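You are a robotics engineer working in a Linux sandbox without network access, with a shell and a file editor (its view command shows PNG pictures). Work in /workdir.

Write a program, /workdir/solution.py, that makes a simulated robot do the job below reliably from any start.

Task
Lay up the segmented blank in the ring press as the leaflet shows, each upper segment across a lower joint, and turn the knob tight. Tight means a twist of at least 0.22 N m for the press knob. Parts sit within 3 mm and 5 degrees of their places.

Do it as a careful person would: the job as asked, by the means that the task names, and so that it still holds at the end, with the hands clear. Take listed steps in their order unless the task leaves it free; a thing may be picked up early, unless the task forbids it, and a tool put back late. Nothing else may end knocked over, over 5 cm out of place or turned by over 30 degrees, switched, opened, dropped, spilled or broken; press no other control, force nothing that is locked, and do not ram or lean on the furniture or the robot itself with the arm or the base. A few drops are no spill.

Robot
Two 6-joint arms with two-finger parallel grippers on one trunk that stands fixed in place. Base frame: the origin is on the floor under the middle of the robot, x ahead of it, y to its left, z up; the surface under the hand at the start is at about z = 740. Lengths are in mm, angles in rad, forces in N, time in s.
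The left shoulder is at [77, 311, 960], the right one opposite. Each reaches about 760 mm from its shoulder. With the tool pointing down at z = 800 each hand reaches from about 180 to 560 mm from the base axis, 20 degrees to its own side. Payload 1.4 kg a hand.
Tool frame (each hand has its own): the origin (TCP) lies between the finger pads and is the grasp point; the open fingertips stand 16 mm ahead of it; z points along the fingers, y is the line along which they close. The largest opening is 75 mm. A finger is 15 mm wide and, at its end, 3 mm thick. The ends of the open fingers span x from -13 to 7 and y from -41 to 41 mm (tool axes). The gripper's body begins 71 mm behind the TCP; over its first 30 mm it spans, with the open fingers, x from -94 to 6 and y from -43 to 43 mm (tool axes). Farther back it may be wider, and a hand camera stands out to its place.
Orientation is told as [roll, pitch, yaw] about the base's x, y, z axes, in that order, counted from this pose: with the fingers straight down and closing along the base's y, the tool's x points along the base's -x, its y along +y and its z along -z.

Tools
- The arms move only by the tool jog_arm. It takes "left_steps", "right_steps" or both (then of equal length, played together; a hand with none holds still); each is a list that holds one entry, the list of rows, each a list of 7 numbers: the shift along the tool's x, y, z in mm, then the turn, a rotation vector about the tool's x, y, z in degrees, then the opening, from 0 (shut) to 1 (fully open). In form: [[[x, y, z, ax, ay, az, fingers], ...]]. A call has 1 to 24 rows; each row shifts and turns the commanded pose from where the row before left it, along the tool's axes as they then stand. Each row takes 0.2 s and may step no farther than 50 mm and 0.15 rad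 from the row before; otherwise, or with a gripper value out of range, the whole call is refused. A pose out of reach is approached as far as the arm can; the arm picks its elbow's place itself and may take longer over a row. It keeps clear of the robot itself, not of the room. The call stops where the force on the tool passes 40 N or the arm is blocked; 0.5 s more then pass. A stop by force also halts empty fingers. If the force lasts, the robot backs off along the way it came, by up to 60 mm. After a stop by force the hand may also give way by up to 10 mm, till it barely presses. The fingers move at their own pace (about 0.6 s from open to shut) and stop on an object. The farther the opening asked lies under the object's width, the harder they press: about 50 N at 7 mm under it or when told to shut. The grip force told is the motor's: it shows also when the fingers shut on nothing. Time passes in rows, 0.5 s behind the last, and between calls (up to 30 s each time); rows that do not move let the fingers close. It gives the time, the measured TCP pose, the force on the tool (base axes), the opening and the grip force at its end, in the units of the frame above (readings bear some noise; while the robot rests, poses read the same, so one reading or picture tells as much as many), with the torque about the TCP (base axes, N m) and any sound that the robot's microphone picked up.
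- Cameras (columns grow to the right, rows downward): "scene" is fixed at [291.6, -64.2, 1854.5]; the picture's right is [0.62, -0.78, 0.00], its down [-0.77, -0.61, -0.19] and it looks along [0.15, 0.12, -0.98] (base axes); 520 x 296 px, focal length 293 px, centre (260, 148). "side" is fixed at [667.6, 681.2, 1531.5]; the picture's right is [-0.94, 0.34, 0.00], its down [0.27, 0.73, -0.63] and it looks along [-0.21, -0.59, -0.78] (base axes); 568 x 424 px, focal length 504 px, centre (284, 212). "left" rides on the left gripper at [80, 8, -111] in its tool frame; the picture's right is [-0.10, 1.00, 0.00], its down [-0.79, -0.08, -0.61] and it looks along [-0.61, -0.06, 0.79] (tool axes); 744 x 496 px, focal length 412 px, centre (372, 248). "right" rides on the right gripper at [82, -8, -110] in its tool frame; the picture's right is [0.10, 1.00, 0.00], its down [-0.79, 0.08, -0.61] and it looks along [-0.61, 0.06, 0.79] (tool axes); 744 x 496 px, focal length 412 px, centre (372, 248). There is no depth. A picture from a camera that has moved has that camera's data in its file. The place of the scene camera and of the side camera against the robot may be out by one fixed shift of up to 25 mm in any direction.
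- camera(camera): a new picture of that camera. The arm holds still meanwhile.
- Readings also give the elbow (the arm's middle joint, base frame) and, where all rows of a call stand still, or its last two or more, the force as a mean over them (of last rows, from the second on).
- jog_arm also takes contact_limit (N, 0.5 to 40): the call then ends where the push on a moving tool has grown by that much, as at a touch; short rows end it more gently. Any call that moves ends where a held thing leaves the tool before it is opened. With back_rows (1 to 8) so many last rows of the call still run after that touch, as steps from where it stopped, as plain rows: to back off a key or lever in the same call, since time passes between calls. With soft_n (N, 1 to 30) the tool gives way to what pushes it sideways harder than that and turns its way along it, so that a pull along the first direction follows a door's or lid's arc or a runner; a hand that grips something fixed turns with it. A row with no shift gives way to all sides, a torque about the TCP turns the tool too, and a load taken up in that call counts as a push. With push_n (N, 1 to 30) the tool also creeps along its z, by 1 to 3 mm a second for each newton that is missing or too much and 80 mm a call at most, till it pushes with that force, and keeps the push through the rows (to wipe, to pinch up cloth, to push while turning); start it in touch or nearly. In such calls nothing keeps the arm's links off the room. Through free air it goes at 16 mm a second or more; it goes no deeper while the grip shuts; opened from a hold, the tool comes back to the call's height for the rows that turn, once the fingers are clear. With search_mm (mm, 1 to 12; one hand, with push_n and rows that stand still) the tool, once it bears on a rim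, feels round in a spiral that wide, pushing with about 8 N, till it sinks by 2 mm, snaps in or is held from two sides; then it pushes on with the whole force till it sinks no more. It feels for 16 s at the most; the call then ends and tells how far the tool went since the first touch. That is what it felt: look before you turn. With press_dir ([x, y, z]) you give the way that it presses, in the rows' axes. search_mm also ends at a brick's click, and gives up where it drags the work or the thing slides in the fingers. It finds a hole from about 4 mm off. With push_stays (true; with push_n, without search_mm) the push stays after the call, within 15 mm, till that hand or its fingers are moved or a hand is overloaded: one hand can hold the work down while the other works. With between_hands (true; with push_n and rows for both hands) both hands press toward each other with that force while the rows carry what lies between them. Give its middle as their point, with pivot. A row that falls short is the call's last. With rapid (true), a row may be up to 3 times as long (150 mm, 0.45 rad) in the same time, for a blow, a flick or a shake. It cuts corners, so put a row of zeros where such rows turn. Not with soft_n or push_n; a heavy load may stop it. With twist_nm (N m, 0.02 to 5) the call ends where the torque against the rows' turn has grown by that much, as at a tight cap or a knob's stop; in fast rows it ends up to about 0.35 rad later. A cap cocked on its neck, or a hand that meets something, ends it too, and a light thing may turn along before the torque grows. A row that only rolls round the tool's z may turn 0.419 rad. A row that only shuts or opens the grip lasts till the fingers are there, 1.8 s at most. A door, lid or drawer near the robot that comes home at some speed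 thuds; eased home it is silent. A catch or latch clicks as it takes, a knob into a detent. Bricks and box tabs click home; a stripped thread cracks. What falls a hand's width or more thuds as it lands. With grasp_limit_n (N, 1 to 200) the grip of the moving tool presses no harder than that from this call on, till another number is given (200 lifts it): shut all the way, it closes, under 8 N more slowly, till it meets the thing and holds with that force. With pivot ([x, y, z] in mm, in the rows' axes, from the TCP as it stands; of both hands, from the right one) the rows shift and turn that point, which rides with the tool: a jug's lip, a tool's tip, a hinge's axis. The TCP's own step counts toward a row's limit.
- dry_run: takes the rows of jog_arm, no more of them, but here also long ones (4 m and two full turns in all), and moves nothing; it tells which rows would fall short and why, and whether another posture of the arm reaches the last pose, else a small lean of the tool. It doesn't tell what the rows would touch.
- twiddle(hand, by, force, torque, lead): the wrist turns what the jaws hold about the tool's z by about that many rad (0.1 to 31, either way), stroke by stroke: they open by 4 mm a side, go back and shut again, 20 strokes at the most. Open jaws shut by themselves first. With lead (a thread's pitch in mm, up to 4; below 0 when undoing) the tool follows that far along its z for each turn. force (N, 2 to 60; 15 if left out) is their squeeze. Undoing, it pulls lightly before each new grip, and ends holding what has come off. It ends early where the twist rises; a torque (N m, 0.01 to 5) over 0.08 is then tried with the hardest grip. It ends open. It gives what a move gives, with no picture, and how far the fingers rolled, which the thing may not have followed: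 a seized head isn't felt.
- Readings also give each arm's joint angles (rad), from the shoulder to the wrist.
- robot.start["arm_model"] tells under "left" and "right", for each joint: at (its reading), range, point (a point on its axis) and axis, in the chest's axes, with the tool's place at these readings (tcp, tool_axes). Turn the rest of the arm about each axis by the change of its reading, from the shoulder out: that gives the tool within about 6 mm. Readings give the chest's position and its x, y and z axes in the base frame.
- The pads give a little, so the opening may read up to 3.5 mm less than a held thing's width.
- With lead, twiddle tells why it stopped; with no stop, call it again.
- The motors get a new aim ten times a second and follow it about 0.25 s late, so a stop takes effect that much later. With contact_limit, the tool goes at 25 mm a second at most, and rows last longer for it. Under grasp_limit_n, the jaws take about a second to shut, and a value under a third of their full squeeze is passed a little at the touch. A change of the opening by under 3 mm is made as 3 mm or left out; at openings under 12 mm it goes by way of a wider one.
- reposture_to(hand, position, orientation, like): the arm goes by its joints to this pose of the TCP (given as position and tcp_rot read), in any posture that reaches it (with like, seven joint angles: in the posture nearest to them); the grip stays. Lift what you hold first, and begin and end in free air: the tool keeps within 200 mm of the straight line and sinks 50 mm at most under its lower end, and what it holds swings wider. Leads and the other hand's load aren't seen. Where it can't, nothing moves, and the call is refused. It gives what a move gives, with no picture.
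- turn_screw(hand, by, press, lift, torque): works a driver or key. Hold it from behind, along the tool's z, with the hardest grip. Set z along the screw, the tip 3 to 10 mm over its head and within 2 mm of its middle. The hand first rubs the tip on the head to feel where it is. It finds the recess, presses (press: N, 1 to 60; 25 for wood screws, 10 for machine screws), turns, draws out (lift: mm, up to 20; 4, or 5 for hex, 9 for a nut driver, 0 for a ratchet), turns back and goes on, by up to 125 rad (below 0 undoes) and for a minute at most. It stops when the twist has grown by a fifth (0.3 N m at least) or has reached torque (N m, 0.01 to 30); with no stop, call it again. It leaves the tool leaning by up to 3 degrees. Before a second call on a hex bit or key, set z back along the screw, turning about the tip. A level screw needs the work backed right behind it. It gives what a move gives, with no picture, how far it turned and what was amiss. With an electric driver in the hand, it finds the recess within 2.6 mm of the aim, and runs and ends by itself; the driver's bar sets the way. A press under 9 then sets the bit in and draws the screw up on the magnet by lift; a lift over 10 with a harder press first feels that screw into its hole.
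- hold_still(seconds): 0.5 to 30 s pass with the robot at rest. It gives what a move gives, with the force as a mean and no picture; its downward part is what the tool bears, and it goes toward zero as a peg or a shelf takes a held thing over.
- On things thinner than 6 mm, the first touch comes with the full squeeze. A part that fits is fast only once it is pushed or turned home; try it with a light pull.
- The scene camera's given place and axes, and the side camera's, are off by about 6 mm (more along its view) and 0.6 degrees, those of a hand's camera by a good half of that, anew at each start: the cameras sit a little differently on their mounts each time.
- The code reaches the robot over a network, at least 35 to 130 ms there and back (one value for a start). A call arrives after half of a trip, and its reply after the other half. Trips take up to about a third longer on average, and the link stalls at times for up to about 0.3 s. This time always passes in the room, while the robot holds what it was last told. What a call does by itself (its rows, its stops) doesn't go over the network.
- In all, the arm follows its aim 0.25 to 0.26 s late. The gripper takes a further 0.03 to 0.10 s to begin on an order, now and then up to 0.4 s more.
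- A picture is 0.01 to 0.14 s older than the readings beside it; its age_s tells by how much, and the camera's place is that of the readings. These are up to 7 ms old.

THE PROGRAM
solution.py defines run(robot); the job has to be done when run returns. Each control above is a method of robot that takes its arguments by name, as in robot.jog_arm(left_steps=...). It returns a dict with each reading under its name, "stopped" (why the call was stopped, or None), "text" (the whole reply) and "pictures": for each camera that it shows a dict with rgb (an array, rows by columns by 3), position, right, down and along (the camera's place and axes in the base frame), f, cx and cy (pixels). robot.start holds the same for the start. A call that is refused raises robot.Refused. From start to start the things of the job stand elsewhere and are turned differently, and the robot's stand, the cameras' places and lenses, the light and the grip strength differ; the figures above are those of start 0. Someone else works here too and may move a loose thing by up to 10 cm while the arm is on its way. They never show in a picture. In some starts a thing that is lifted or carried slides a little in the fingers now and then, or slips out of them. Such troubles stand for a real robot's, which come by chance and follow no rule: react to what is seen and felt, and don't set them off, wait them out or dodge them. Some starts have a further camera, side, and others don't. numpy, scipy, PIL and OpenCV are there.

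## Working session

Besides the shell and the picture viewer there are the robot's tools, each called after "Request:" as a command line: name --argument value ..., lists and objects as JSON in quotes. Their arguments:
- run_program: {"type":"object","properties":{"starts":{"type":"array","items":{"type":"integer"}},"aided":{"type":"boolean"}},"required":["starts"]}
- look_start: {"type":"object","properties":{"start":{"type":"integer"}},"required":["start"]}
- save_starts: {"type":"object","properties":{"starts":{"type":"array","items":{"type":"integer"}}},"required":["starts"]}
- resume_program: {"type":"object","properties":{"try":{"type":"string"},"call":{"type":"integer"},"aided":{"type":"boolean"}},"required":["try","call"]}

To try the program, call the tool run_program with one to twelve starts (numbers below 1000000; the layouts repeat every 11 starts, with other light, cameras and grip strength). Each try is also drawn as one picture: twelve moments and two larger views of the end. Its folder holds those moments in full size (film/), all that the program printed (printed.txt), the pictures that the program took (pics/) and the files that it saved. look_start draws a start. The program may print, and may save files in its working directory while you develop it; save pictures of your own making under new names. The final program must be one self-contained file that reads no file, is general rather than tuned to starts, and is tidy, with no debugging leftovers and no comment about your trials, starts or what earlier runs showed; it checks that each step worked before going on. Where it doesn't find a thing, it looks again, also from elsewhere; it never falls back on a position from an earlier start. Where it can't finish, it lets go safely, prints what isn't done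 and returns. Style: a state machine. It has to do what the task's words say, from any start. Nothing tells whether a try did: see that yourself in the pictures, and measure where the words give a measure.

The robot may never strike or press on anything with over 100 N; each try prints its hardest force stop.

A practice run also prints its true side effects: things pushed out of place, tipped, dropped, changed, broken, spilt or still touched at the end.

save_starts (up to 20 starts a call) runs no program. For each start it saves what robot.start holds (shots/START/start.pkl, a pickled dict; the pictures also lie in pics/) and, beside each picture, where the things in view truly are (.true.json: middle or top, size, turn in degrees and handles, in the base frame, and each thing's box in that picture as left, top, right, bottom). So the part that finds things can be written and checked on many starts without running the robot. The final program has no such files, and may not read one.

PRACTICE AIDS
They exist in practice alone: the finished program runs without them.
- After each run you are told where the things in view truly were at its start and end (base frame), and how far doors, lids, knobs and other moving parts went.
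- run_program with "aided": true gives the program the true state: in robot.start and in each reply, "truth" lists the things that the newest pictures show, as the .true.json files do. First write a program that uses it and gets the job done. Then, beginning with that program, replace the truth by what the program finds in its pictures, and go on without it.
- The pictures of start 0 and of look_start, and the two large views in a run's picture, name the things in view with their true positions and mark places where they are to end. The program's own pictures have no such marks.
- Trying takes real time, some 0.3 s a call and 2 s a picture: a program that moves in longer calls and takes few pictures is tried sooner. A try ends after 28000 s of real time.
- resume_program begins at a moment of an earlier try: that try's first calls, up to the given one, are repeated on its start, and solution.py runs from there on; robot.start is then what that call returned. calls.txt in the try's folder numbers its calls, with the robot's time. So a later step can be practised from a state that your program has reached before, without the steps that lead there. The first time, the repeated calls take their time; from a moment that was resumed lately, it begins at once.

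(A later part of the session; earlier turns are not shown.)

```bash
cd /workdir && cat src/job.py && cat tmp/harness.py
```

```text
# --------------------------------------------------------------------------- the job

class Job:
    """The state machine: each state does its part and returns the next state, or None at the end."""
    MOST_STATES, MOST_FAILURES, MOST_SEARCHES = 500, 12, 27

    def __init__(self, worker):
        self.worker, self.scene = worker, worker.scene
        self.planner = Planner(self.scene)
        self.transfer, self.press_goal, self.hooked = None, None, None
        self.inspected, self.tight, self.undone = set(), False, "the work took too many steps"
        self.calibrations = self.searches = self.troubles_in_a_row = 0
        self.spot = np.array([570, 0, MAT_Z])

    def run(self, state):
        for _ in range(self.MOST_STATES):
            if state is None:
                break
            try:
                LOG("state", state.__name__)
                state = state()
                self.troubles_in_a_row = 0
            except Trouble as trouble:
                LOG("TROUBLE", trouble)
                self.troubles_in_a_row += 1
                harmless = isinstance(trouble, Misjudged) and all(arm.held is None for arm in self.scene.arms)
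                state = self.think_again if harmless else self.recover
                state = state if self.troubles_in_a_row < 6 else self.give_up(trouble)
            if STOP(self): break  # dev
        self.finish()

    def give_up(self, why):
        self.undone = why

    def calibrate(self):
        self.calibrations += 1
        if self.worker.calibrate() or self.calibrations > 3:
            return self.survey if self.scene.press is not None else self.give_up("the press was not found")
        return self.calibrate

    def survey(self):
        self.worker.survey()
        LOG("FOUND", len(self.scene.things), [k.name for k in self.scene.missing()])
        return self.choose

    def search(self):
        """Looks on the press, or where the table has been seen least."""
        self.searches += 1
        if self.searches > self.MOST_SEARCHES // 3:
            self.scene.maybe_askew.update(PARTS)
        if self.searches % 3 == 0:
            self.worker.look_over_press(self.scene.arms[self.searches % 2])
        else:
            self.worker.look_over(self.scene.least_seen(self.spot), vary=1.0)
        LOG("SEARCH", [k.name for k in self.scene.missing()])
        return self.choose

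    def choose(self):
        """Decides what has to be done next."""
        save(self.worker, self)  # dev
        scene, planner = self.scene, self.planner
        self.transfer, seats = None, scene.next_seats()
        if not seats:
            return self.tighten
        for thing in [scene.press, *scene.things]:
            if thing.failures > self.MOST_FAILURES:
                return self.give_up(f"the {thing.kind.name} could not be handled")
        kind = seats[0].kind
        things = [t for t in scene.loose if t.kind is kind]
        if not scene.missing():
            self.searches = 0
        elif self.searches < (self.MOST_SEARCHES // 3 if things else self.MOST_SEARCHES):
            return self.search
        if not things:
            return self.give_up(f"no further {kind.name} was found")
        if scene.strays:
            stray = max(scene.strays, key=lambda t: t.p[2] - 5 * t.failures)
            return self.bring([stray], scene.seats_for(stray, seats))
        if kind in (MAPLE, PADAUK, TOP_PLATE) and kind not in self.inspected and not any(t.kind is kind for t in scene.laid):
            return self.inspect
        if self.press_goal is None and planner.press_ease(scene.press.T[None])[0] < 15 - 2 * scene.press.failures:
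            self.press_goal = planner.working_pose()
        if self.press_goal is not None:
            blockers = planner.blockers(self.press_goal)
            return self.shift_aside(blockers[0]) if blockers else self.draw_press
        for thing in scene.loose:
            if thing.failures < self.MOST_FAILURES / 2 and (not thing.upright or planner.handiness(thing) < 0.3):
                return self.shift_aside(thing)
        return self.bring(things, seats)

    def bring(self, things, seats):
        """Has one of the things laid in one of the seats, or else put where it can be taken from."""
        ready = [t for t in things if seats and t.kind is seats[0].kind and t.upright]
        self.transfer = self.planner.direct(ready, seats) if ready else None
        if self.transfer is not None:
            return self.nudge if self.only_off_centre(self.transfer.thing, self.transfer.seat) else self.pick
        return self.shift_aside(min(things, key=lambda t: norm(t.p - self.scene.press.p) + 100 * t.failures))

    def only_off_centre(self, thing, seat):
        """Whether an upper segment lies so nearly on its seat that it need not be lifted."""
        offset = np.abs(difference(self.scene.press.T @ seat.T, thing.T))
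        return seat.layer == 1 and thing.failures < 3 and (offset < (2, 6, 2.5, 5 * DEG, 5 * DEG, 12 * DEG)).all()

    def staging(self, thing, begun=None):
        scene = self.scene
        seats = next(step for step in [scene.next_seats(), *map(scene.open_seats, LEAFLET)] if step and step[0].kind is thing.kind)
        return self.planner.staging(thing, seats, scene.press.T if self.press_goal is None else self.press_goal, begun)

    def shift_aside(self, thing):
        """Has the thing put on a free spot, or raked if it cannot be grasped."""
        thing.failures += 0.5
        self.transfer = self.staging(thing)
        if self.transfer is not None:
            return self.pick
        self.transfer, self.spot = Transfer(thing), thing.p
        if thing in self.scene.strays and self.scene.press.failures < self.MOST_FAILURES / 3:
            self.scene.press.failures += 1
            raise Trouble(f"the {thing.kind.name} on the press cannot be grasped")
        return self.take_hook if self.scene.behind_mat(thing.p) else self.rake

    def take_hook(self):
        """Takes up the plate as a hook for a thing behind the mat's edge, which fingers would only ride over."""
        self.hooked = self.transfer.thing
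        plate = next((t for t in self.scene.loose if t.kind is TOP_PLATE and t is not self.hooked), None)
        transfer = plate and self.planner.hook(plate, self.hooked)
        if transfer is None:
            return self.shift_aside(plate) if plate and plate.failures < self.hooked.failures / 2 + 1 else self.rake
        self.transfer, self.spot = transfer, plate.p
        self.worker.pick(transfer.arm, plate, transfer.grasp)
        return self.hook

    def hook(self):
        arm, self.spot = self.transfer.arm, self.hooked.p
        LOG("HOOK", arm.name, self.transfer.grasp, self.spot)
        self.worker.rake(self.hooked, arm, self.transfer.T @ inv(arm.in_hand), self.planner.HOOK_STROKE)
        self.spot = self.hooked.p
        return self.put_back

    def pick(self):
        transfer = self.transfer
        self.spot = transfer.thing.p
        LOG("pick", transfer.thing.kind.name[:3], transfer.thing.p.round(), transfer.arm.name, transfer.grasp, transfer.seat and SEATS.index(transfer.seat))
        self.worker.pick(transfer.arm, transfer.thing, transfer.grasp)
        if transfer.seat is None:
            return self.put_down
        return {TOP_PLATE: self.lay_plate, STAR_KNOB: self.start_knob}.get(transfer.thing.kind, self.lay_segment)

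    def put_down(self):
        transfer = self.transfer
        self.spot, goal = transfer.T[:3, 3], transfer.T @ transfer.grasps.T[transfer.grasp]
        if transfer.T[2, 2] > 0.8:
            self.worker.put_down(transfer.arm, goal, transfer.T @ transfer.in_stance)
        else:
            self.worker.tip_over(transfer.arm, goal, transfer.T[:3, 2])
            self.worker.look_over(self.spot, 40)
            LOG("TIPPED", *[(t.p - self.spot, round(tilt_of(t.T) / DEG)) for t in self.scene.loose if norm(t.p - self.spot) < 60])
        LOG("STAGED", transfer.thing.kind.name[:3], transfer.thing.p.round())
        return self.choose

    def lay_segment(self):
        self.inspected.clear()
        self.spot = self.scene.press.p
        self.worker.lay_segment(self.transfer.arm, self.transfer.seat)
        return self.choose

    def nudge(self):
        transfer, self.spot = self.transfer, self.scene.press.p
        self.inspected.clear()
        self.worker.nudge(transfer.arm, transfer.thing, transfer.grasp, transfer.seat)
        return self.choose

    def inspect(self):
        if self.worker.inspect(max(t.seat.layer for t in self.scene.laid)):
            self.inspected.add(self.scene.next_seats()[0].kind)
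        return self.choose

    def lay_plate(self):
        arm, seat = self.transfer.arm, self.transfer.seat
        self.spot = self.scene.press.p
        self.worker.lay_plate(arm, seat, self.planner.best_turn(arm, seat))
        return self.choose

    def start_knob(self):
        arm, seat = self.transfer.arm, self.transfer.seat
        start, length, _ = self.planner.swing(arm, inv(arm.in_hand), seat.travel + 22)
        if not length:
            raise Trouble("the knob is held in a way that does not reach the rod")
        self.spot = self.scene.press.p
        self.worker.start_knob(arm, seat, start, length)
        return self.choose

    def tighten(self):
        knob = self.scene.the(STAR_KNOB)
        self.transfer, self.spot = Transfer(knob), self.scene.press.p
        arm, G, start, length = self.planner.knob_stroke()
        prop = self.planner.prop(arm, G, start, length) if length else None
        if prop is None or knob.failures > self.MOST_FAILURES:
            return self.give_up("the knob could not be turned")
        PROBE(self, "before")  # dev
        self.worker.tighten(arm, G, start, length, prop)
        self.tight = True
        LOG("TIGHT", self.worker.turned)
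        PROBE(self, "after")  # dev
        return None

    def rake(self):
        thing = self.transfer.thing
        plan = self.planner.rake(thing)
        if plan is None:
            raise Trouble(f"the {thing.kind.name} is out of reach")
        before = thing.p  # dev
        LOG("RAKE", thing.kind.name[:3], thing.p.round(), round(tilt_of(thing.T) / DEG), plan[0].name, plan[2][:2].round(), round(tilt_of(plan[1]) / DEG))
        self.worker.rake(thing, *plan)
        self.worker.look_over(thing.p, 30, vary=0.5)
        LOG("  NOW", *[(t.p - before, round(tilt_of(t.T) / DEG)) for t in self.scene.loose if t.kind is thing.kind and norm(t.p - thing.p) < 80])
        return self.choose

    def draw_press(self):
        self.transfer, self.press_goal = self.planner.rod_grasp(self.press_goal), None
        self.spot = self.scene.press.p
        self.scene.press.failures += 1
        if self.transfer is None:
            raise Trouble("the press is out of reach")
        self.worker.draw_press(self.transfer.arm, self.transfer.grasp, self.transfer.T)
        return self.choose

    def think_again(self):
        self.transfer.thing.failures += 0.5
        return self.choose

    def recover(self):
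        """After any trouble: frees the hands and looks again at the press and at the place of the trouble."""
        scene, worker, transfer = self.scene, self.worker, self.transfer
        if scene.press is None:
            return self.calibrate
        if transfer is not None:
            transfer.thing.failures += 1
        for arm in scene.arms:
            if arm.held is not None and arm.width < 12:
                LOG("LOST", arm.held.kind.name)
                scene.forget([arm.held])
                self.spot, arm.held = arm.T[:3, 3] * (1, 1, 0) + MAT_Z * UP, None
                scene.unseen[:] = 1.0
            worker.clear(arm)
        return self.look_again if all(arm.held is None for arm in scene.arms) else self.put_back

    def put_back(self):
        transfer, spot = self.transfer, self.spot
        if self.staging(transfer.thing, transfer) is None:
            transfer.T = transfer.origin
        self.put_down()
        self.spot = spot
        return self.look_again

    def look_again(self):
        scene = self.scene
        self.transfer, self.searches = None, 0
        self.inspected.clear()
        scene.forget(scene.strays)
        if norm((self.spot - scene.press.p)[:2]) > 90:
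            self.worker.look_over(self.spot, 35, vary=1.0)
        self.worker.look_over_press(scene.arms[self.worker.random.integers(2)])
        return self.choose

    def finish(self):
        """Takes the hands away, empty, and tells what is not done."""
        for arm in self.scene.arms:
            try:
                self.worker.clear(arm)
                if arm.held is not None:
                    self.worker.set_aside(arm)
                self.worker.park(arm)
            except Trouble as trouble:
                print(f"The {arm.name} hand is not clear: {trouble}.")
        if not self.tight:
            left = [seat.kind.name for step in LEAFLET for seat in self.scene.open_seats(step)]
            print(f"Not done: {self.undone}. Not laid: {', '.join(left) or 'nothing'}. The knob is not known to be tight.")


# ---- dev harness
import pickle, os, time, re
np.set_printoptions(precision=1, suppress=True, linewidth=200)
class Rec:
    def __init__(s, robot): s.r = robot; s.start = robot.start; s.Refused = robot.Refused; s.n = 0; s.t = robot.start['time']; s.truth = None; s.reply = robot.start
    def __getattr__(s, name):
        def call(**kw):
            s.n += 1; r = getattr(s.r, name)(**kw); s.t = r.get('time', s.t); s.truth = r.get('truth', s.truth)
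            if name != 'camera': s.reply = r
            m = re.search(r'[^\n]{0,40}(sound|hear|thud|click|crack|microphone)[^\n]{0,60}', str(r.get('text', '')), re.I)
            if m: LOG('SOUND', m.group(0))
            return r
        return call
SEATS = [None] + sum(LEAFLET, [])
REC = None; VERB = 1; OUT = None; NPIC = [0]
def LOG(tag, *a):
    if len(a) == 3 and isinstance(a[0], View):
        view, thing, fit = a
        if getattr(view, 'im', None) is None: view.im = np.ascontiguousarray(cv2.resize(view.smooth[:, :, ::-1].astype(np.uint8), None, fx=1.5, fy=1.5)); view.k = REC.n
        o = Outline(view, thing.shape, fit.T, [] if tag == 'held' else REC.W.scene.bodies(thing), 5.0)
        for p in (o.seen_at(fit.T)[0] if len(o) else []): cv2.circle(view.im, tuple(int(((x + .5) * 1.5 - .5) * 16) for x in p), 12, (0, 255, 0) if tag != 'press' else (255, 0, 255), -1, cv2.LINE_AA, 4)
        cv2.imwrite(f'v{view.k:04d}.jpg', view.im[::-1, ::-1])
        d = difference(thing.T, fit.T); d[3:] /= DEG
        txt = f'{tag} q{fit.quality:.2f} s{fit.seen:.2f} d{d}'
    else:
        txt = tag + ' ' + ' '.join(str(np.r_[x[:3], x[3:] / DEG]) if isinstance(x, np.ndarray) and x.shape == (6,) else '%.2f' % x if isinstance(x, float) else str(x) for x in a)
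    line = f'[{REC.n} {REC.t:.0f}s] {txt}'
    open('log.txt', 'a').write(line + '\n')
    if tag in PRINTED: print(line)
def save(W, J=None):
    S = W.scene
    arms = [{k: v for k, v in a.__dict__.items() if k not in ('robot', 'kin', 'told', 'held')} | dict(held=S.things.index(a.held) if a.held else None) for a in S.arms]
    extra = {k: v for k, v in S.__dict__.items() if isinstance(v, (np.ndarray, float, int))}
    pickle.dump(dict(arms=arms, press=S.press.T, extra=extra, things=[(t.kind.name, t.T, t.trust, SEATS.index(t.seat)) for t in S.things], job=J and dict(inspected=[k.name for k in J.inspected], searches=J.searches, spot=J.spot, pf=S.press.failures, f=[t.failures for t in S.things]), busy=[S.arms.index(a) for a in W.busy], n=REC.n, start=REC.first), open(f'state{REC.n}.pkl', 'wb'))
    LOG('saved', REC.n)
def begin(robot, resume=None):
    global REC
    REC = Rec(robot); REC.first = {k: v for k, v in robot.start.items()}
    if resume:
        D = pickle.load(open(resume, 'rb')); REC.start = REC.first = D['start']; REC.n = D['n']
    REC.W = W = Worker(REC); S = W.scene
    if resume:
        kinds = {k.name: k for k in PARTS}; S.press = Thing(RING_PRESS, D['press']); S.__dict__.update(D['extra'])
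        for k, T, trust, st in D['things']: S.things.append(Thing(kinds[k], T, trust)); S.things[-1].seat = SEATS[st]
        for a, d in zip(S.arms, D['arms']):
            a.__dict__.update(d); a.set_errors(a.errors); a.held = None if d['held'] is None else S.things[d['held']]
        W.busy = [S.arms[i] for i in D['busy']]; W.saved = D.get('job')
    return W
LIMIT = [1400, 14]
def STOP(J):
    if REC.n > LIMIT[0] or open('log.txt').read().count('TROUBLE') > LIMIT[1]: print('dev limit'); return True
    return False
PRINTED = ('TROUBLE', 'REFUSED', 'LOST')
def PROBE(*a): pass
def job_of(W):
    J = Job(W); d = getattr(W, 'saved', None)
    if d:
        J.inspected = {k for k in PARTS if k.name in d['inspected']}; J.searches = d['searches']; J.spot = d['spot']; W.scene.press.failures = d['pf']
        for t, f in zip(W.scene.things, d['f']): t.failures = f
    return J
RESUME = None
def run(robot):
    W = begin(robot, RESUME); J = job_of(W)
    if RESUME: return J.run(J.choose)
    for a in W.scene.arms: a.mount = find_mount(a, robot.start['pictures'][a.name]).T
    J.run(J.calibrate)
_tap = Arm.tap
def tap_logged(a, steps, learn=True):
    q, T = a.q, a.T; _tap(a, steps, learn)
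    open('taps.txt', 'a').write(' '.join('%.3f' % x for x in [REC.n, a.side, learn, a.held is not None, *(q / DEG), *(steps / DEG), *((a.q - q) / DEG), *(a.T - T)[:3, 3]]) + '\n')
Arm.tap = tap_logged
```

```bash
cd /workdir && sed -n 286,462p src/skills.py
```

```text
        goal = tools[(free + 0.01 * room.reach(tools)).argmax()]
        self.put_down(arm, goal, goal @ arm.in_hand)

    def rake(self, thing, arm, T, stroke):
        """Sets the shut fingers, or what they hold, behind the thing at the pose T and draws them along the stroke."""
        before = thing.T
        self.travel(arm, lifted(T, 26), 0.0)
        view = self.scene.look(arm)
        if arm.held is not None:
            self.sight_held(arm, view)
        self.refit(view, thing, 16)
        T, turn = shift((thing.T - before)[:3, 3]) @ T, norm(difference(before, thing.T)[3:])
        if thing.shape is SEGMENT and turn > 20 * DEG or arm.ease(arm.kin.inverse(T)) < 2:
            raise Misjudged(f"the {thing.kind.name} does not lie as it seemed to")
        arm.line(T, 7)
        arm.settle(T, arm.weights(WORLD, (3, 3, 2, 4, 4, 4)), 2)
        LOG("RAKING", (arm.T - T)[:3, 3])
        self.scene.look(arm)  # dev
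        path = [(0.3, 0.0), (0.65, 0.0), (1.0, 0.0), (0.93, 3.0), (0.9, LIFT)]
        arm.trace([shift(share * stroke + height * UP) @ T for share, height in path], 6)
        arm.regain()
        thing.T = shift(stroke - 12 * unit(stroke)) @ thing.T

    def draw_press(self, arm, g, goal):
        """Slides the press by its rod to the goal."""
        scene, G = self.scene, ROD_GRASPS.T[g]
        self.reach_down(arm, scene.press, G, 30.0)
        arm.grip(0.0)
        LOG("width", arm.width)
        if not 3 < arm.width < 11:
            raise Trouble("the fingers missed the rod")
        hold, aim = inv(scene.press.T) @ arm.T, goal
        for _ in range(5):
            arm.line(aim @ hold, 6)
            guess = arm.T @ inv(hold)
            scene.move_press(pose(about(2, yaw_of(guess)), (*guess[:2, 3], MAT_Z)))
            self.refit(scene.look(arm), scene.press, 14)
            miss = difference(scene.press.T, goal)
            LOG("DRAWN", miss)
            if norm(miss[:2]) < 6 and abs(miss[5]) < 3 * DEG:
                break
            hold = inv(scene.press.T) @ arm.T
            aim = nudged(goal, 0.3 * miss * [1, 1, 0, 0, 0, 1])
        arm.grip(30.0)
        self.refit(scene.look(arm), scene.press, 8)
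        self.withdraw(arm)


# --------------------------------------------------------------------------- building up in the press

class Worker(Handler):
    """Lays the parts in the press and turns the knob."""
    TWIST, KNOB_GRIP, STEADYING_FORCE = 0.3, 12.0, 10.0
    # How far (degrees) the knob surely runs from the rod's end before it bears on the hub, and how far it has run.
    FREE_TURN, turned = 1760.0, 0.0

    def tool_for(self, arm, T):
        """The pose of the tool that puts the held thing at the pose T in the press's frame."""
        return self.scene.press.T @ T @ inv(arm.in_hand)

    def sight_over_press(self, arm, reach=6):
        """Finds the held thing and the press in one picture of the hand's own camera."""
        view = self.scene.look(arm)
        self.sight_held(arm, view)
        self.refit(view, self.scene.press, reach)

    def hold_at(self, arm, T, slack, sight, height=0.0, looks=5):
        """Brings the held thing by sight to a pose in the press's frame, or to a height from which to land there."""
        scene = self.scene
        for left in range(looks, -1, -1):
            sight(arm)
            goal, weights = arm.above(self.tool_for(arm, T), height), arm.weights((scene.press.T @ T)[:3, :3], slack, height > 0)
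            misses = weights @ arm.twist(arm.T, goal)
            LOG("hold", difference(scene.press.T @ T, arm.held.T), misses.round(1).tolist())
            if np.abs(misses).max() < 1.15 or not left:
                return
            if (goal - arm.T)[2, 3] > 1.4 * slack[2]:
                arm.line(lifted(goal, 2), 7)
            arm.settle(goal, weights)

    def touch_down(self, arm, T):
        """Sets the held segment down on the lower ring near the pose T, again if it is off along the ring."""
        for attempt in range(3):
            if attempt:
                arm.line(lifted(arm.T, 7), 5)
            self.hold_at(arm, T, (0.6, 1.5, 2.0, 2.0, 1.5, 1.8), self.sight_over_press, 5.5)
            arm.land(self.tool_for(arm, T)[2, 3])
            self.sight_over_press(arm)
            miss = difference(self.scene.press.T @ T, arm.held.T)
            LOG("landed", miss)
            if abs(miss[0]) < 1.0 + 0.4 * attempt and abs(miss[1]) < 3.0 and miss[2] < 2.4:
                return

    def draw_in(self, arm, T):
        """Closes the fingers once more on the segment they have let go, which draws it in to the pose T."""
        scene = self.scene
        for left in range(4, -1, -1):
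            goal = lifted(self.tool_for(arm, T), 1.5)
            weights = arm.weights((scene.press.T @ T)[:3, :3], (2.0, 0.5, 2.5, 2.5, 4.0, 1.1))
            LOG("draw in", (weights @ arm.twist(arm.T, goal)).round(1).tolist())
            if np.abs(weights @ arm.twist(arm.T, goal)).max() < 1.15 or not left:
                break
            arm.settle(goal, weights)
            self.refit(scene.look(arm), scene.press, 6)
        arm.grip(0.0)
        LOG("width", arm.width)
        arm.grip(WIDE + SPARE - 2)

    def between_neighbours(self, seat):
        """How far along the ring and outwards from an upper seat a segment has some play between its neighbours."""
        scene = self.scene
        neighbours = [t.body for t in scene.laid if seat.adjoins(t.seat)]

        def merit(place):
            play = scene.gap(SEGMENT, scene.press.T @ seat.near(*place), neighbours)
            return min(play, 0.8) - 0.1 * math.hypot(place[0], place[1] - 0.6) ** 2

        return max(itertools.product(np.arange(-3, 4) * 0.3, np.arange(2, 6) * 0.3), key=merit)

    def fit_laid(self, view, thing):
        """Finds a segment in or on its seat; returns its offset from there, and whether it lies flat."""
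        scene, seat = self.scene, thing.seat
        neighbours = [t for t in scene.laid if seat.layer and seat.adjoins(t.seat)]
        others = scene.bodies(thing, *neighbours) + [(SEGMENT.solids, t.T, -1.0) for t in neighbours]
        place = scene.press.T @ seat.T

        def sought(poses, reach, spread):
            return search(view, SEGMENT, [scene.press.T @ seat.near(*at) for at in poses], reach, spread, others, place[:3, :3])

        def merit(fit):
            sunk = -THICK / 2 - apply(inv(place) @ fit.T, SEGMENT.corners)[:, 2].min()
            return fit.quality - (fit in odd) * (0.15 if seat.layer else 0.06) - 0.05 * max(sunk - 1.0, 0.0)

        if seat.layer:
            spread, leans = (2, 2, 0.3, 0.3, 0.3, 3), ((-5, 0, 0, 0), (6, 0, 0, 0), (2, 6, 0, 14), (2, 6, 0, -14))
            usual = [refine(view, SEGMENT, scene.press.T @ seat.near(0, out), spread, others, place[:3, :3],
                            reaches=(4, 3, 2.2, 1.6, 1.6, 1.6)) for out in (0.5, 2.5)]
            odd = [sought([(along, 0.5) for along in (0, -2, 2)], 7, spread)]
        else:
            leans = ((1.5, 3, 14, 0), (-1.5, 3, -14, 0), (0, 2.5, 0, -6), (0, 2.5, 0, 6), (2, 5.6, 0, 0))
            usual, odd = [sought([(0,), (-2,), (2,)], 4, (1, 0.6, 0.3, 0.3, 0.3, 1))], []
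        odd += [sought([(0, *lean)], 7, (3, 3, 3, 6, 6, 3)) for lean in leans]
        LOG("fits", *[x for fits in (usual, odd) for fit in [max(fits, key=lambda fit: fit.quality)] for x in (fit.quality, difference(place, fit.T))])
        fit = max(usual + odd, key=merit)
        LOG("laid", view, thing, fit)
        thing.T, offset = fit.T, difference(place, fit.T)
        return offset, fit.quality > 0.33 and offset[2] < 3.6 and norm(offset[3:5]) < 7.5 * DEG

    def sight_laid(self, arm, thing):
        view = self.scene.look(arm)
        self.refit(view, self.scene.press, 6)
        return self.fit_laid(view, thing)

    def centre(self, arm, thing, T):
        """Draws the upper segment between the open fingers in to the pose T, till it is seen to lie there."""
        aim, miss = T, difference(self.scene.press.T @ T, thing.T)
        for _ in range(3):
            if abs(miss[1]) > 0.6 or abs(miss[5]) > 1.6 * DEG:
                self.draw_in(arm, aim)
                thing.T = self.scene.press.T @ T
            offset, flat = self.sight_laid(arm, thing)
            miss = difference(self.scene.press.T @ T, thing.T)
            LOG("centred", miss)
            if not flat or abs(miss[1]) < 0.8 and abs(miss[5]) < 2.5 * DEG:
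                break
            aim = nudged(aim, -0.4 * np.clip(miss, -1.5, 1.5) * [0, 1, 0, 0, 0, 1])
        return offset, flat

    def leave(self, arm, thing, offset, flat):
        """Takes the hand away from a laid segment, which keeps its seat only if it sits there."""
        LOG("LAID", thing.kind.name[:3], SEATS.index(thing.seat), offset, flat)
        if not flat or norm(offset[:2]) > 3.0:
            thing.seat, thing.failures = None, thing.failures + 1
        self.withdraw(arm)

    def nudge(self, arm, thing, g, seat):
        """Puts right an upper segment that lies flat on its seat, without lifting it."""
```

```bash
cd /workdir && cat src/arm.py && cat src/shapes.py
```

```text
# --------------------------------------------------------------------------- arms

class Trouble(Exception):
    """A step did not go as planned; the job looks again and goes on."""


class Stopped(Trouble):
    """The robot ended a move early."""


class Misjudged(Trouble):
    """A close look has shown that a thing does not lie as it seemed to."""


def camera_pose(picture):
    R = np.c_[picture["right"], picture["down"], picture["along"]]
    return pose(rot(rotvec(R)), picture["position"])


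class Arm:
    """One arm with its hand. Poses are true ones: the readings put right by the calibrated errors."""
    MOUNTS = {"left": ((-28.45, -31.38, 91.77), (80.5, 7.9, -110.2)),
              "right": ((-30.59, -27.73, 81.12), (80.5, -7.9, -110.2))}
    OPEN = 75.0
    # What the readings miss: six joint offsets and the wrist's sag (degrees), and the shift of the arm's base (mm).
    USUAL_ERRORS = np.array([0, 0, 0, 0, 0, -1.0, 0.9, 0, 0, 0])
    ERROR_SPREAD = np.array([0.5, 1.4, 1.2, 2.0, 1.3, 2.2, 0.4, 6.0, 1.6, 1.0])
    # Per joint: the lead that overcomes friction in a steady move, and the threshold, gain
    # and scatter of its answer to a pulse of one row.
    LEAD = np.array([0.33, 1.35, 0.8, 0.7, 0.55, 0.55]) * DEG
    THRESHOLD = np.array([[0.88, 2.55, 1.4, 1.05, 1.1, 0.87], [0.85, 2.12, 0.95, 0.95, 1.1, 0.87]]) * DEG
    GAIN = np.array([0.62, 0.62, 0.7, 0.52, 0.48, 0.52])
    SCATTER = np.array([0.1, 0.2, 0.24, 0.17, 0.09, 0.09]) * DEG
    STIFFNESS = np.array([80, 80, 80, 10, 10, 10]) * 1000.0
    SUBSETS = np.array(list(itertools.product((0.0, 1.0), repeat=6)))[1:]

    def __init__(self, robot, name):
        self.robot, self.name = robot, name
        self.side = 1 if name == "left" else -1
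        self.told, self.kin = Kinematics(self.side), Kinematics(self.side)
        turn, place = self.MOUNTS[name]
        self.nominal_mount = self.mount = pose(rot(np.array(turn) * DEG), place)
        self.set_errors(self.USUAL_ERRORS)
        self.held, self.in_hand = None, None
        self.lead = np.array([self.LEAD, self.LEAD])
        self.threshold = self.THRESHOLD.copy()
        self.read(robot.start)
        self.command, self.opening = self.reading, self.OPEN
        self.told_mount = inv(self.reading) @ camera_pose(robot.start["pictures"][name])

    def set_errors(self, errors):
        self.errors = errors
        self.kin.base = self.told.base + errors[7:]

    def bend(self, q):
        """How far the true joints are ahead of their readings."""
        return (self.errors[:6] + np.sin(q[..., 1:4].sum(-1))[..., None] * self.errors[6] * np.eye(6)[3]) * DEG

    def ease(self, q):
        return np.minimum(self.kin.ease(q), self.kin.ease(q - self.bend(q)))

    @property
    def q(self):
        return self.joints + self.bend(self.joints)

    @property
    def T(self):
        return self.kin.forward(self.q)

    def read(self, reply):
        roll, pitch, yaw = reply[self.name + "_tcp_rot"]
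        R = about(2, yaw) @ about(1, pitch) @ about(0, roll) @ TOOL_DOWN
        self.width = reply[self.name + "_grip_width"]
        self.moment = np.array(reply[self.name + "_moment"])
        self.angles = list(reply[self.name + "_joint angles"])
        self.locate(pose(R, reply[self.name + "_position"]), self.told.from_reading(self.angles))

    def locate(self, reading, q):
        """Finds the joints, near q, that go with a reading of the tool's pose."""
        weights = np.repeat([0.009, 1.5], 3)
        A = np.r_[self.told.jacobian(q) * weights[:, None], np.eye(6)]
        b = np.r_[self.twist(self.told.forward(q), reading) * weights, np.zeros(6)]
        self.reading, self.joints = reading, q + np.linalg.lstsq(A, b, rcond=None)[0]

    def picture(self):
        picture = self.robot.camera(camera=self.name)["pictures"][self.name]
        self.locate(camera_pose(picture) @ inv(self.told_mount), self.joints)
        return picture

    @staticmethod
    def twist(T, goal):
        return np.r_[goal[:3, 3] - T[:3, 3], rotvec(goal[:3, :3] @ T[:3, :3].T)]

    def play(self, aims, opening=None, **options):
        """Sends the joint aims, one a row, with one opening or one for each; raises Stopped if the robot stops early."""
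        openings = np.clip(np.broadcast_to(self.opening if opening is None else opening, len(aims)), 0.0, self.OPEN)
        stretch = 3.0 if options.get("rapid") else 1.0
        aims, rows = np.array(aims), []
        aims = aims - self.bend(aims - self.bend(aims))
        for goal, self.opening in zip(self.told.forward(np.clip(aims, self.told.LOW, self.told.HIGH)), openings.tolist()):
            whole = difference(self.command, goal)
            parts = int(max(norm(whole[:3]) / 49.0, norm(whole[3:]) / 0.148) / stretch) + 1
            for left in range(parts, 0, -1):
                step = difference(self.command, goal) / left
                rows.append([*step[:3].tolist(), *(step[3:] / DEG).tolist(), self.opening / self.OPEN])
                self.command = nudged(self.command, step)
        for i in range(0, len(rows), 24):
            reply = self.robot.jog_arm(**{self.name + "_steps": [rows[i:i + 24]]}, **options)
            self.read(reply)
            if reply["stopped"]:
                self.command = self.reading
                if "now the measured one" not in reply["stopped"]:
                    self.regain()
                raise Stopped(f"the {self.name} arm stopped: {reply['stopped']}")

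    def regain(self):
        """Makes the present pose the commanded one; the robot changes its command at stops and at its limits."""
        reading = self.reading
        angles = Rotation.from_matrix(reading[:3, :3] @ TOOL_DOWN).as_euler("xyz")
        with contextlib.suppress(self.robot.Refused):
            self.read(self.robot.reposture_to(hand=self.name, position=reading[:3, 3].tolist(),
                                              orientation=angles.tolist(), like=self.angles))
            self.command = reading

    def grip(self, opening, **options):
        """Sets the fingers to the opening (mm) with the arm at rest."""
        self.play([self.q] * 3, opening, **options)

    def bear_down(self, force):
        """Leads the soft joints so that the tool presses on what it rests on (N)."""
        q = self.q
        lead = -force * self.kin.jacobian(q)[2] / self.STIFFNESS
        self.play([q + 0.5 * lead, q + lead, q + lead])

    def paced(self, knots, step):
        """Joints for the rows of a move through the knots that starts and ends gently, step mm a row at most."""
        fine = np.concatenate([np.linspace(a, b, 8, endpoint=False) for a, b in zip(knots, knots[1:])] + [knots[-1:]])
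        T = self.kin.forward(fine)
        lengths = np.maximum(norm(np.diff(T[:, :3, 3], axis=0)), 330 * np.abs(np.diff(fine, axis=0)).max(1))
        travelled = np.r_[0, np.cumsum(lengths + 1e-6)]
        n = int(travelled[-1] / step + 2.5)
        pace = np.minimum(np.minimum(np.arange(n) + 1, n - np.arange(n)) * 0.4, 1.0)
        at = np.cumsum(pace) / pace.sum() * travelled[-1]
        return np.stack([np.interp(at, travelled, column) for column in fine.T], 1)

    def follow(self, waypoints, step=40.0, opening=None, corners=False, release=None, **options):
        """Moves through the joint waypoints, slowly if they are corners, leading each joint by its friction.

        With release, the fingers go to that opening as the move ends.
        """
        knots = np.array([self.q, *waypoints])
        legs = [leg for leg in zip(knots, knots[1:]) if corners and np.abs(leg[1] - leg[0]).max() > 0.3 * DEG]
        path = np.concatenate([self.paced(np.array(leg), step) for leg in legs or [knots]])
        moves = np.diff(path, axis=0, prepend=[self.q])
        ways = np.sign(moves) * (np.abs(moves) > 0.03 * DEG) * (np.ptp(knots, axis=0) > 0.2 * DEG)
        aims = path + ways * np.where(ways > 0, self.lead[1], self.lead[0])
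        if release is not None:
            opening = [self.opening] * (len(aims) + 1) + [release] * 2
        self.play([*aims, aims[-1], aims[-1], path[-1]], opening, **options)
        for j in np.flatnonzero(np.abs(moves[-3:].sum(0)) * np.abs(ways[-1]) > 1.0 * DEG):
            way = int(ways[-1, j] > 0)
            learnt = self.lead[way, j] + 0.25 * (path[-1, j] - self.q[j]) * ways[-1, j]
            self.lead[way, j] = np.clip(learnt, 0.3 * self.LEAD[j], 1.8 * self.LEAD[j])

    def trace(self, poses, step=10.0, **options):
        """Moves the tool through the poses."""
        qs = self.kin.inverse(np.array(poses))
        if self.ease(qs).min() < 0.5:
            raise Trouble(f"the {self.name} arm does not reach that far")
        self.follow(qs, step, **options)

    def line(self, goal, step=10.0):
        """Moves the tool straight to the pose."""
        start = self.T
        whole = difference(start, goal)
        n = int(norm(whole[:3]) / 15) + 1
        self.trace([nudged(start, whole * i / n) for i in range(1, n + 1)], step)

    def weights(self, axes, slack, landing=False):
        """Turns a twist into multiples of the slack (mm, degrees) along and about the axes.

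        For a landing, what counts is the twist that is left once the shoulder alone has put the height right.
        """
        shear = np.eye(6)
        if landing:
            arc = self.kin.jacobian(self.q)[:, 1]
            shear[:, 2] = np.where(shear[:, 2], 1.0, -arc / arc[2])
        return np.kron(np.eye(2), axes.T) @ shear / (np.array(slack) * np.repeat([1.0, DEG], 3))[:, None]

    def settle(self, goal, weights, tries=3):
        """Taps the joints towards the goal till the weighted miss is small."""
        for _ in range(tries):
            miss = weights @ self.twist(self.T, goal)
            if np.abs(miss).max() < 1.0:
                return
            self.tap(self.best_steps(miss, weights @ self.kin.jacobian(self.q)))

    def shoulder_step(self, rise):
        """The step of the shoulder alone that raises the tool by that much."""
        return np.eye(6)[1] * rise / self.kin.jacobian(self.q)[2, 1]

    def above(self, goal, height):
        """The pose from which the shoulder alone lowers the tool to the goal."""
        q = self.kin.inverse(goal) + self.shoulder_step(height)
        if self.ease(q) < 0.5:
            raise Trouble(f"the {self.name} arm does not reach that far")
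        return self.kin.forward(q)

    def land(self, level, tries=4):
        """Lowers the tool gently, by the shoulder alone, to the level or onto what is there."""
        for more in range(tries):
            height = self.T[2, 3] - level
            if height < 0.6:
                return
            self.tap(self.shoulder_step(-min(height, 4.5) - 0.8 - 0.5 * more), learn=False)

    def best_steps(self, miss, J):
        """Joint steps that leave the least miss, given that every joint that moves adds scatter."""
        effect = (J * J).sum(0)
        A = J * self.SUBSETS[:, None, :]
        At = np.swapaxes(A, 1, 2)
        steps = np.linalg.solve(At @ A + np.diag(0.02 * effect), (At @ miss)[..., None])[..., 0]
        scatter = self.SUBSETS * self.SCATTER ** 2 + 0.02 * steps ** 2
        left = miss - steps @ J.T
        return steps[(norm(left) ** 2 + scatter @ effect + 10.0 * (np.abs(left).max(1) > 0.8)).argmin()]

    def tap(self, steps, learn=True):
        """Moves joints by small steps: a pulse for the finest ones, a held lead for the others."""
        before, ways, joints = self.q, np.sign(steps), np.arange(6)
        up = (steps > 0).astype(int)
        held = np.abs(steps) > 0.8 * DEG
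        pulse = ways * (self.threshold[up, joints] + np.abs(steps) / self.GAIN)
        lead = np.where(held, steps + ways * self.lead[up, joints], 0.0)
        aims = [lead] * (3 * held.any()) + [np.where(held, lead, pulse), steps]
        self.play(before + np.array(aims), rapid=True)
        gone = (self.q - before) * ways
        for j in np.flatnonzero((ways != 0) & ~held & learn):
            short = (abs(steps[j]) - gone[j]) / self.GAIN[j]
            learnt = self.threshold[up[j], j] + 0.45 * short
            self.threshold[up[j], j] = np.clip(learnt, 0.4 * self.THRESHOLD[0, j], 1.8 * self.THRESHOLD[0, j])


# --------------------------------------------------------------------------- the things of the job

TABLE_Z, MAT_Z = 740.0, 749.0
MAT_HALF, EDGE_DOUBT = np.array([152.0, 398.0]), 8.0
FLOOR, BED, RIM, ROD_TOP = 11.0, 11.7, 17.0, 94.0
RING_RADIUS, THICK, WIDE, LONG = 52.0, 22.0, 28.0, 54.25
PLATE_RADIUS, PLATE_THICK, PLATE_TOP, PITCH = 66.0, 9.0, 31.0, 1.25
MITRE = 22.5 * DEG


def octagon(apothem, z):
    return circle(apothem / math.cos(MITRE), 8, z, MITRE)


def press_shape():
    """Origin under the rod; x points at the middle of a side."""
    outer, trough, island = octagon(88.0, RIM), octagon(66.75, RIM), octagon(37.25, RIM)
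    solids = [prism(outer, 0, FLOOR), prism(island, FLOOR - 1, RIM), prism(circle(4.0, 10, 0), FLOOR, ROD_TOP)]
    solids += [prism(np.r_[a, b], FLOOR - 1, RIM) for a, b in zip(loop(outer), loop(trough))]
    edges = [loop(outer), loop(trough), loop(island), loop(at_height(outer, 0)), loop(at_height(trough, FLOOR)),
             loop(at_height(island, FLOOR)), np.stack([outer, at_height(outer, 0)], 1), loop(circle(3.3, 8, ROD_TOP))]
    return Shape(solids, edges, [(0, 0, 4.0, RIM + 2, ROD_TOP - 7)])


def segment_shape(bevels, bevel=0.8):
    """Origin in the middle; x runs along the ring and y outwards. Only close views show both edges of the bevels."""
    def face(inset, z):
        y = np.array([1, 1, -1, -1]) * (WIDE / 2 - inset)
        half = LONG / 2 - inset / math.cos(MITRE) + (y - WIDE / 2) * math.tan(MITRE)
        return np.c_[half * [1, -1, -1, 1], y, np.full(4, z)]

    sides = [face(0, THICK / 2 - bevel), face(0, bevel - THICK / 2)]
    flats = [face(bevel if bevels else 3.0, z) for z in (THICK / 2, -THICK / 2)]
    return Shape([Solid(np.concatenate(sides + flats))], [*map(loop, sides + flats * bevels), np.stack(sides, 1)])


def plate_shape(radius=PLATE_RADIUS, thick=PLATE_THICK, hub=18.0, top=PLATE_TOP, bevel=1.0):
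    """Origin in the middle of the underside."""
    disc = [circle(radius, 48, bevel), circle(radius, 48, thick - bevel), circle(radius - bevel, 48, thick)]
    boss = [circle(hub, 32, thick), circle(hub, 32, top - bevel), circle(hub - bevel, 32, top)]
    solids = [Solid(np.concatenate([at_height(disc[2], 0), *disc])[::2]), Solid(np.concatenate(boss)[::2])]
    return Shape(solids, [*map(loop, disc[:2] + boss + [circle(5.3, 16, top)])],
                 [(0, 0, hub, thick + 1, top - 2), (0, 0, radius, 1.5, thick - 1.5)])


def knob_shape(mean=19.1, wave=2.0, low=8.9, top=21.7, boss=8.3, bevel=0.4):
    """Origin under the brass boss; x points at a lobe."""
    def star(inset, z):
        rim = circle(1.0, 60, 0)
        return at_height(rim * (mean - inset + wave * np.cos(np.arange(60) * math.pi / 5))[:, None], z)

    body = star(0.5, 0)
    bars = [prism(body[(np.r_[-3:4, 27:34] + 10 * k) % 60], low + 0.4, top - 0.4) for k in range(3)]
    lobes = [(x, y, 4.5, low + 1.5, top - 1.5) for x, y, _ in circle(mean + wave - 4.5, 6, 0)]
    return Shape(bars + [prism(circle(mean - wave - 0.5, 12, 0), low + 0.4, top - 0.4), prism(circle(boss, 16, 0), 0, low + 1)],
                 [loop(star(bevel, top - bevel)), loop(star(bevel, low + bevel)), loop(circle(boss, 16, 0))],
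                 lobes + [(0, 0, boss, 0.5, low - 0.5)])


PRESS, PLATE, KNOB = press_shape(), plate_shape(), knob_shape()
SEGMENT, HELD_SEGMENT = segment_shape(False), segment_shape(True)
MAT = box(*(np.outer(MAT_HALF + EDGE_DOUBT / 2, (-1, 1))), (-30, -2))
FULL_PRESS = PRESS.solids + [prism(octagon(68.0, 0), FLOOR, BED + 2 * THICK)]


# --------------------------------------------------------------------------- the hand, in its tool frame

def finger(side, sections):
    """A piece of a shut finger through sections (z, x of its back, thickness)."""
    return Solid([(x, side * y, z) for z, back, thick in sections for x in (back, 6.5) for y in (0, thick)])


FINGERS = {side: [finger(side, ((16, -6.5, 3), (-11, -30, 7.3))),
                  finger(side, ((-11, -30, 7.3), (-49, -66, 23), (-57, -88, 25), (-68, -88, 25)))] for side in (1, -1)}
PALM = [box((-94, 7), (-44, 44), (-105, -66)), box((-6, 7), (-40, 40), (-68, -56)),
        box((-80, -8), (-36, 36), (-215, -105))]
CAMERA = {side: [box((66, 101), (8 * side - 15, 8 * side + 15), (-136, -101)),
                 box((-8, 70), (8 * side - 5, 8 * side + 5), (-126, -114))] for side in (1, -1)}


def hand_bodies(T, width):
    """The parts of the hand that its camera sees."""
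    return [(PALM[:2], T, 1.5)] + [(FINGERS[s], T @ shift((0, s * width / 2, 0)), 1.0) for s in (1, -1)]


def whole_hand(side, T, width):
    return hand_bodies(T, width) + [(PALM[2:] + CAMERA[side], T, 1.5)]


def finger_outline(width):
    """The edges of the open fingers that stand out against the room."""
    marks = np.array([(5.71, 0.27, 17.76), (-6.98, -0.47, 14.82), (-48.45, 1.98, -31.71),
                      (6.55, 2.66, 15.92), (6.59, 7.37, -10.69), (6.86, 22.89, -48.5)]) + [0, width / 2, 0]
    ends = marks[[(0, 1), (1, 2), (3, 4), (4, 5), (0, 3)], :]
    ends = ends + (ends[:, ::-1] - ends) * 0.08
    return Shape([], [ends, ends * [1, -1, 1]])
```

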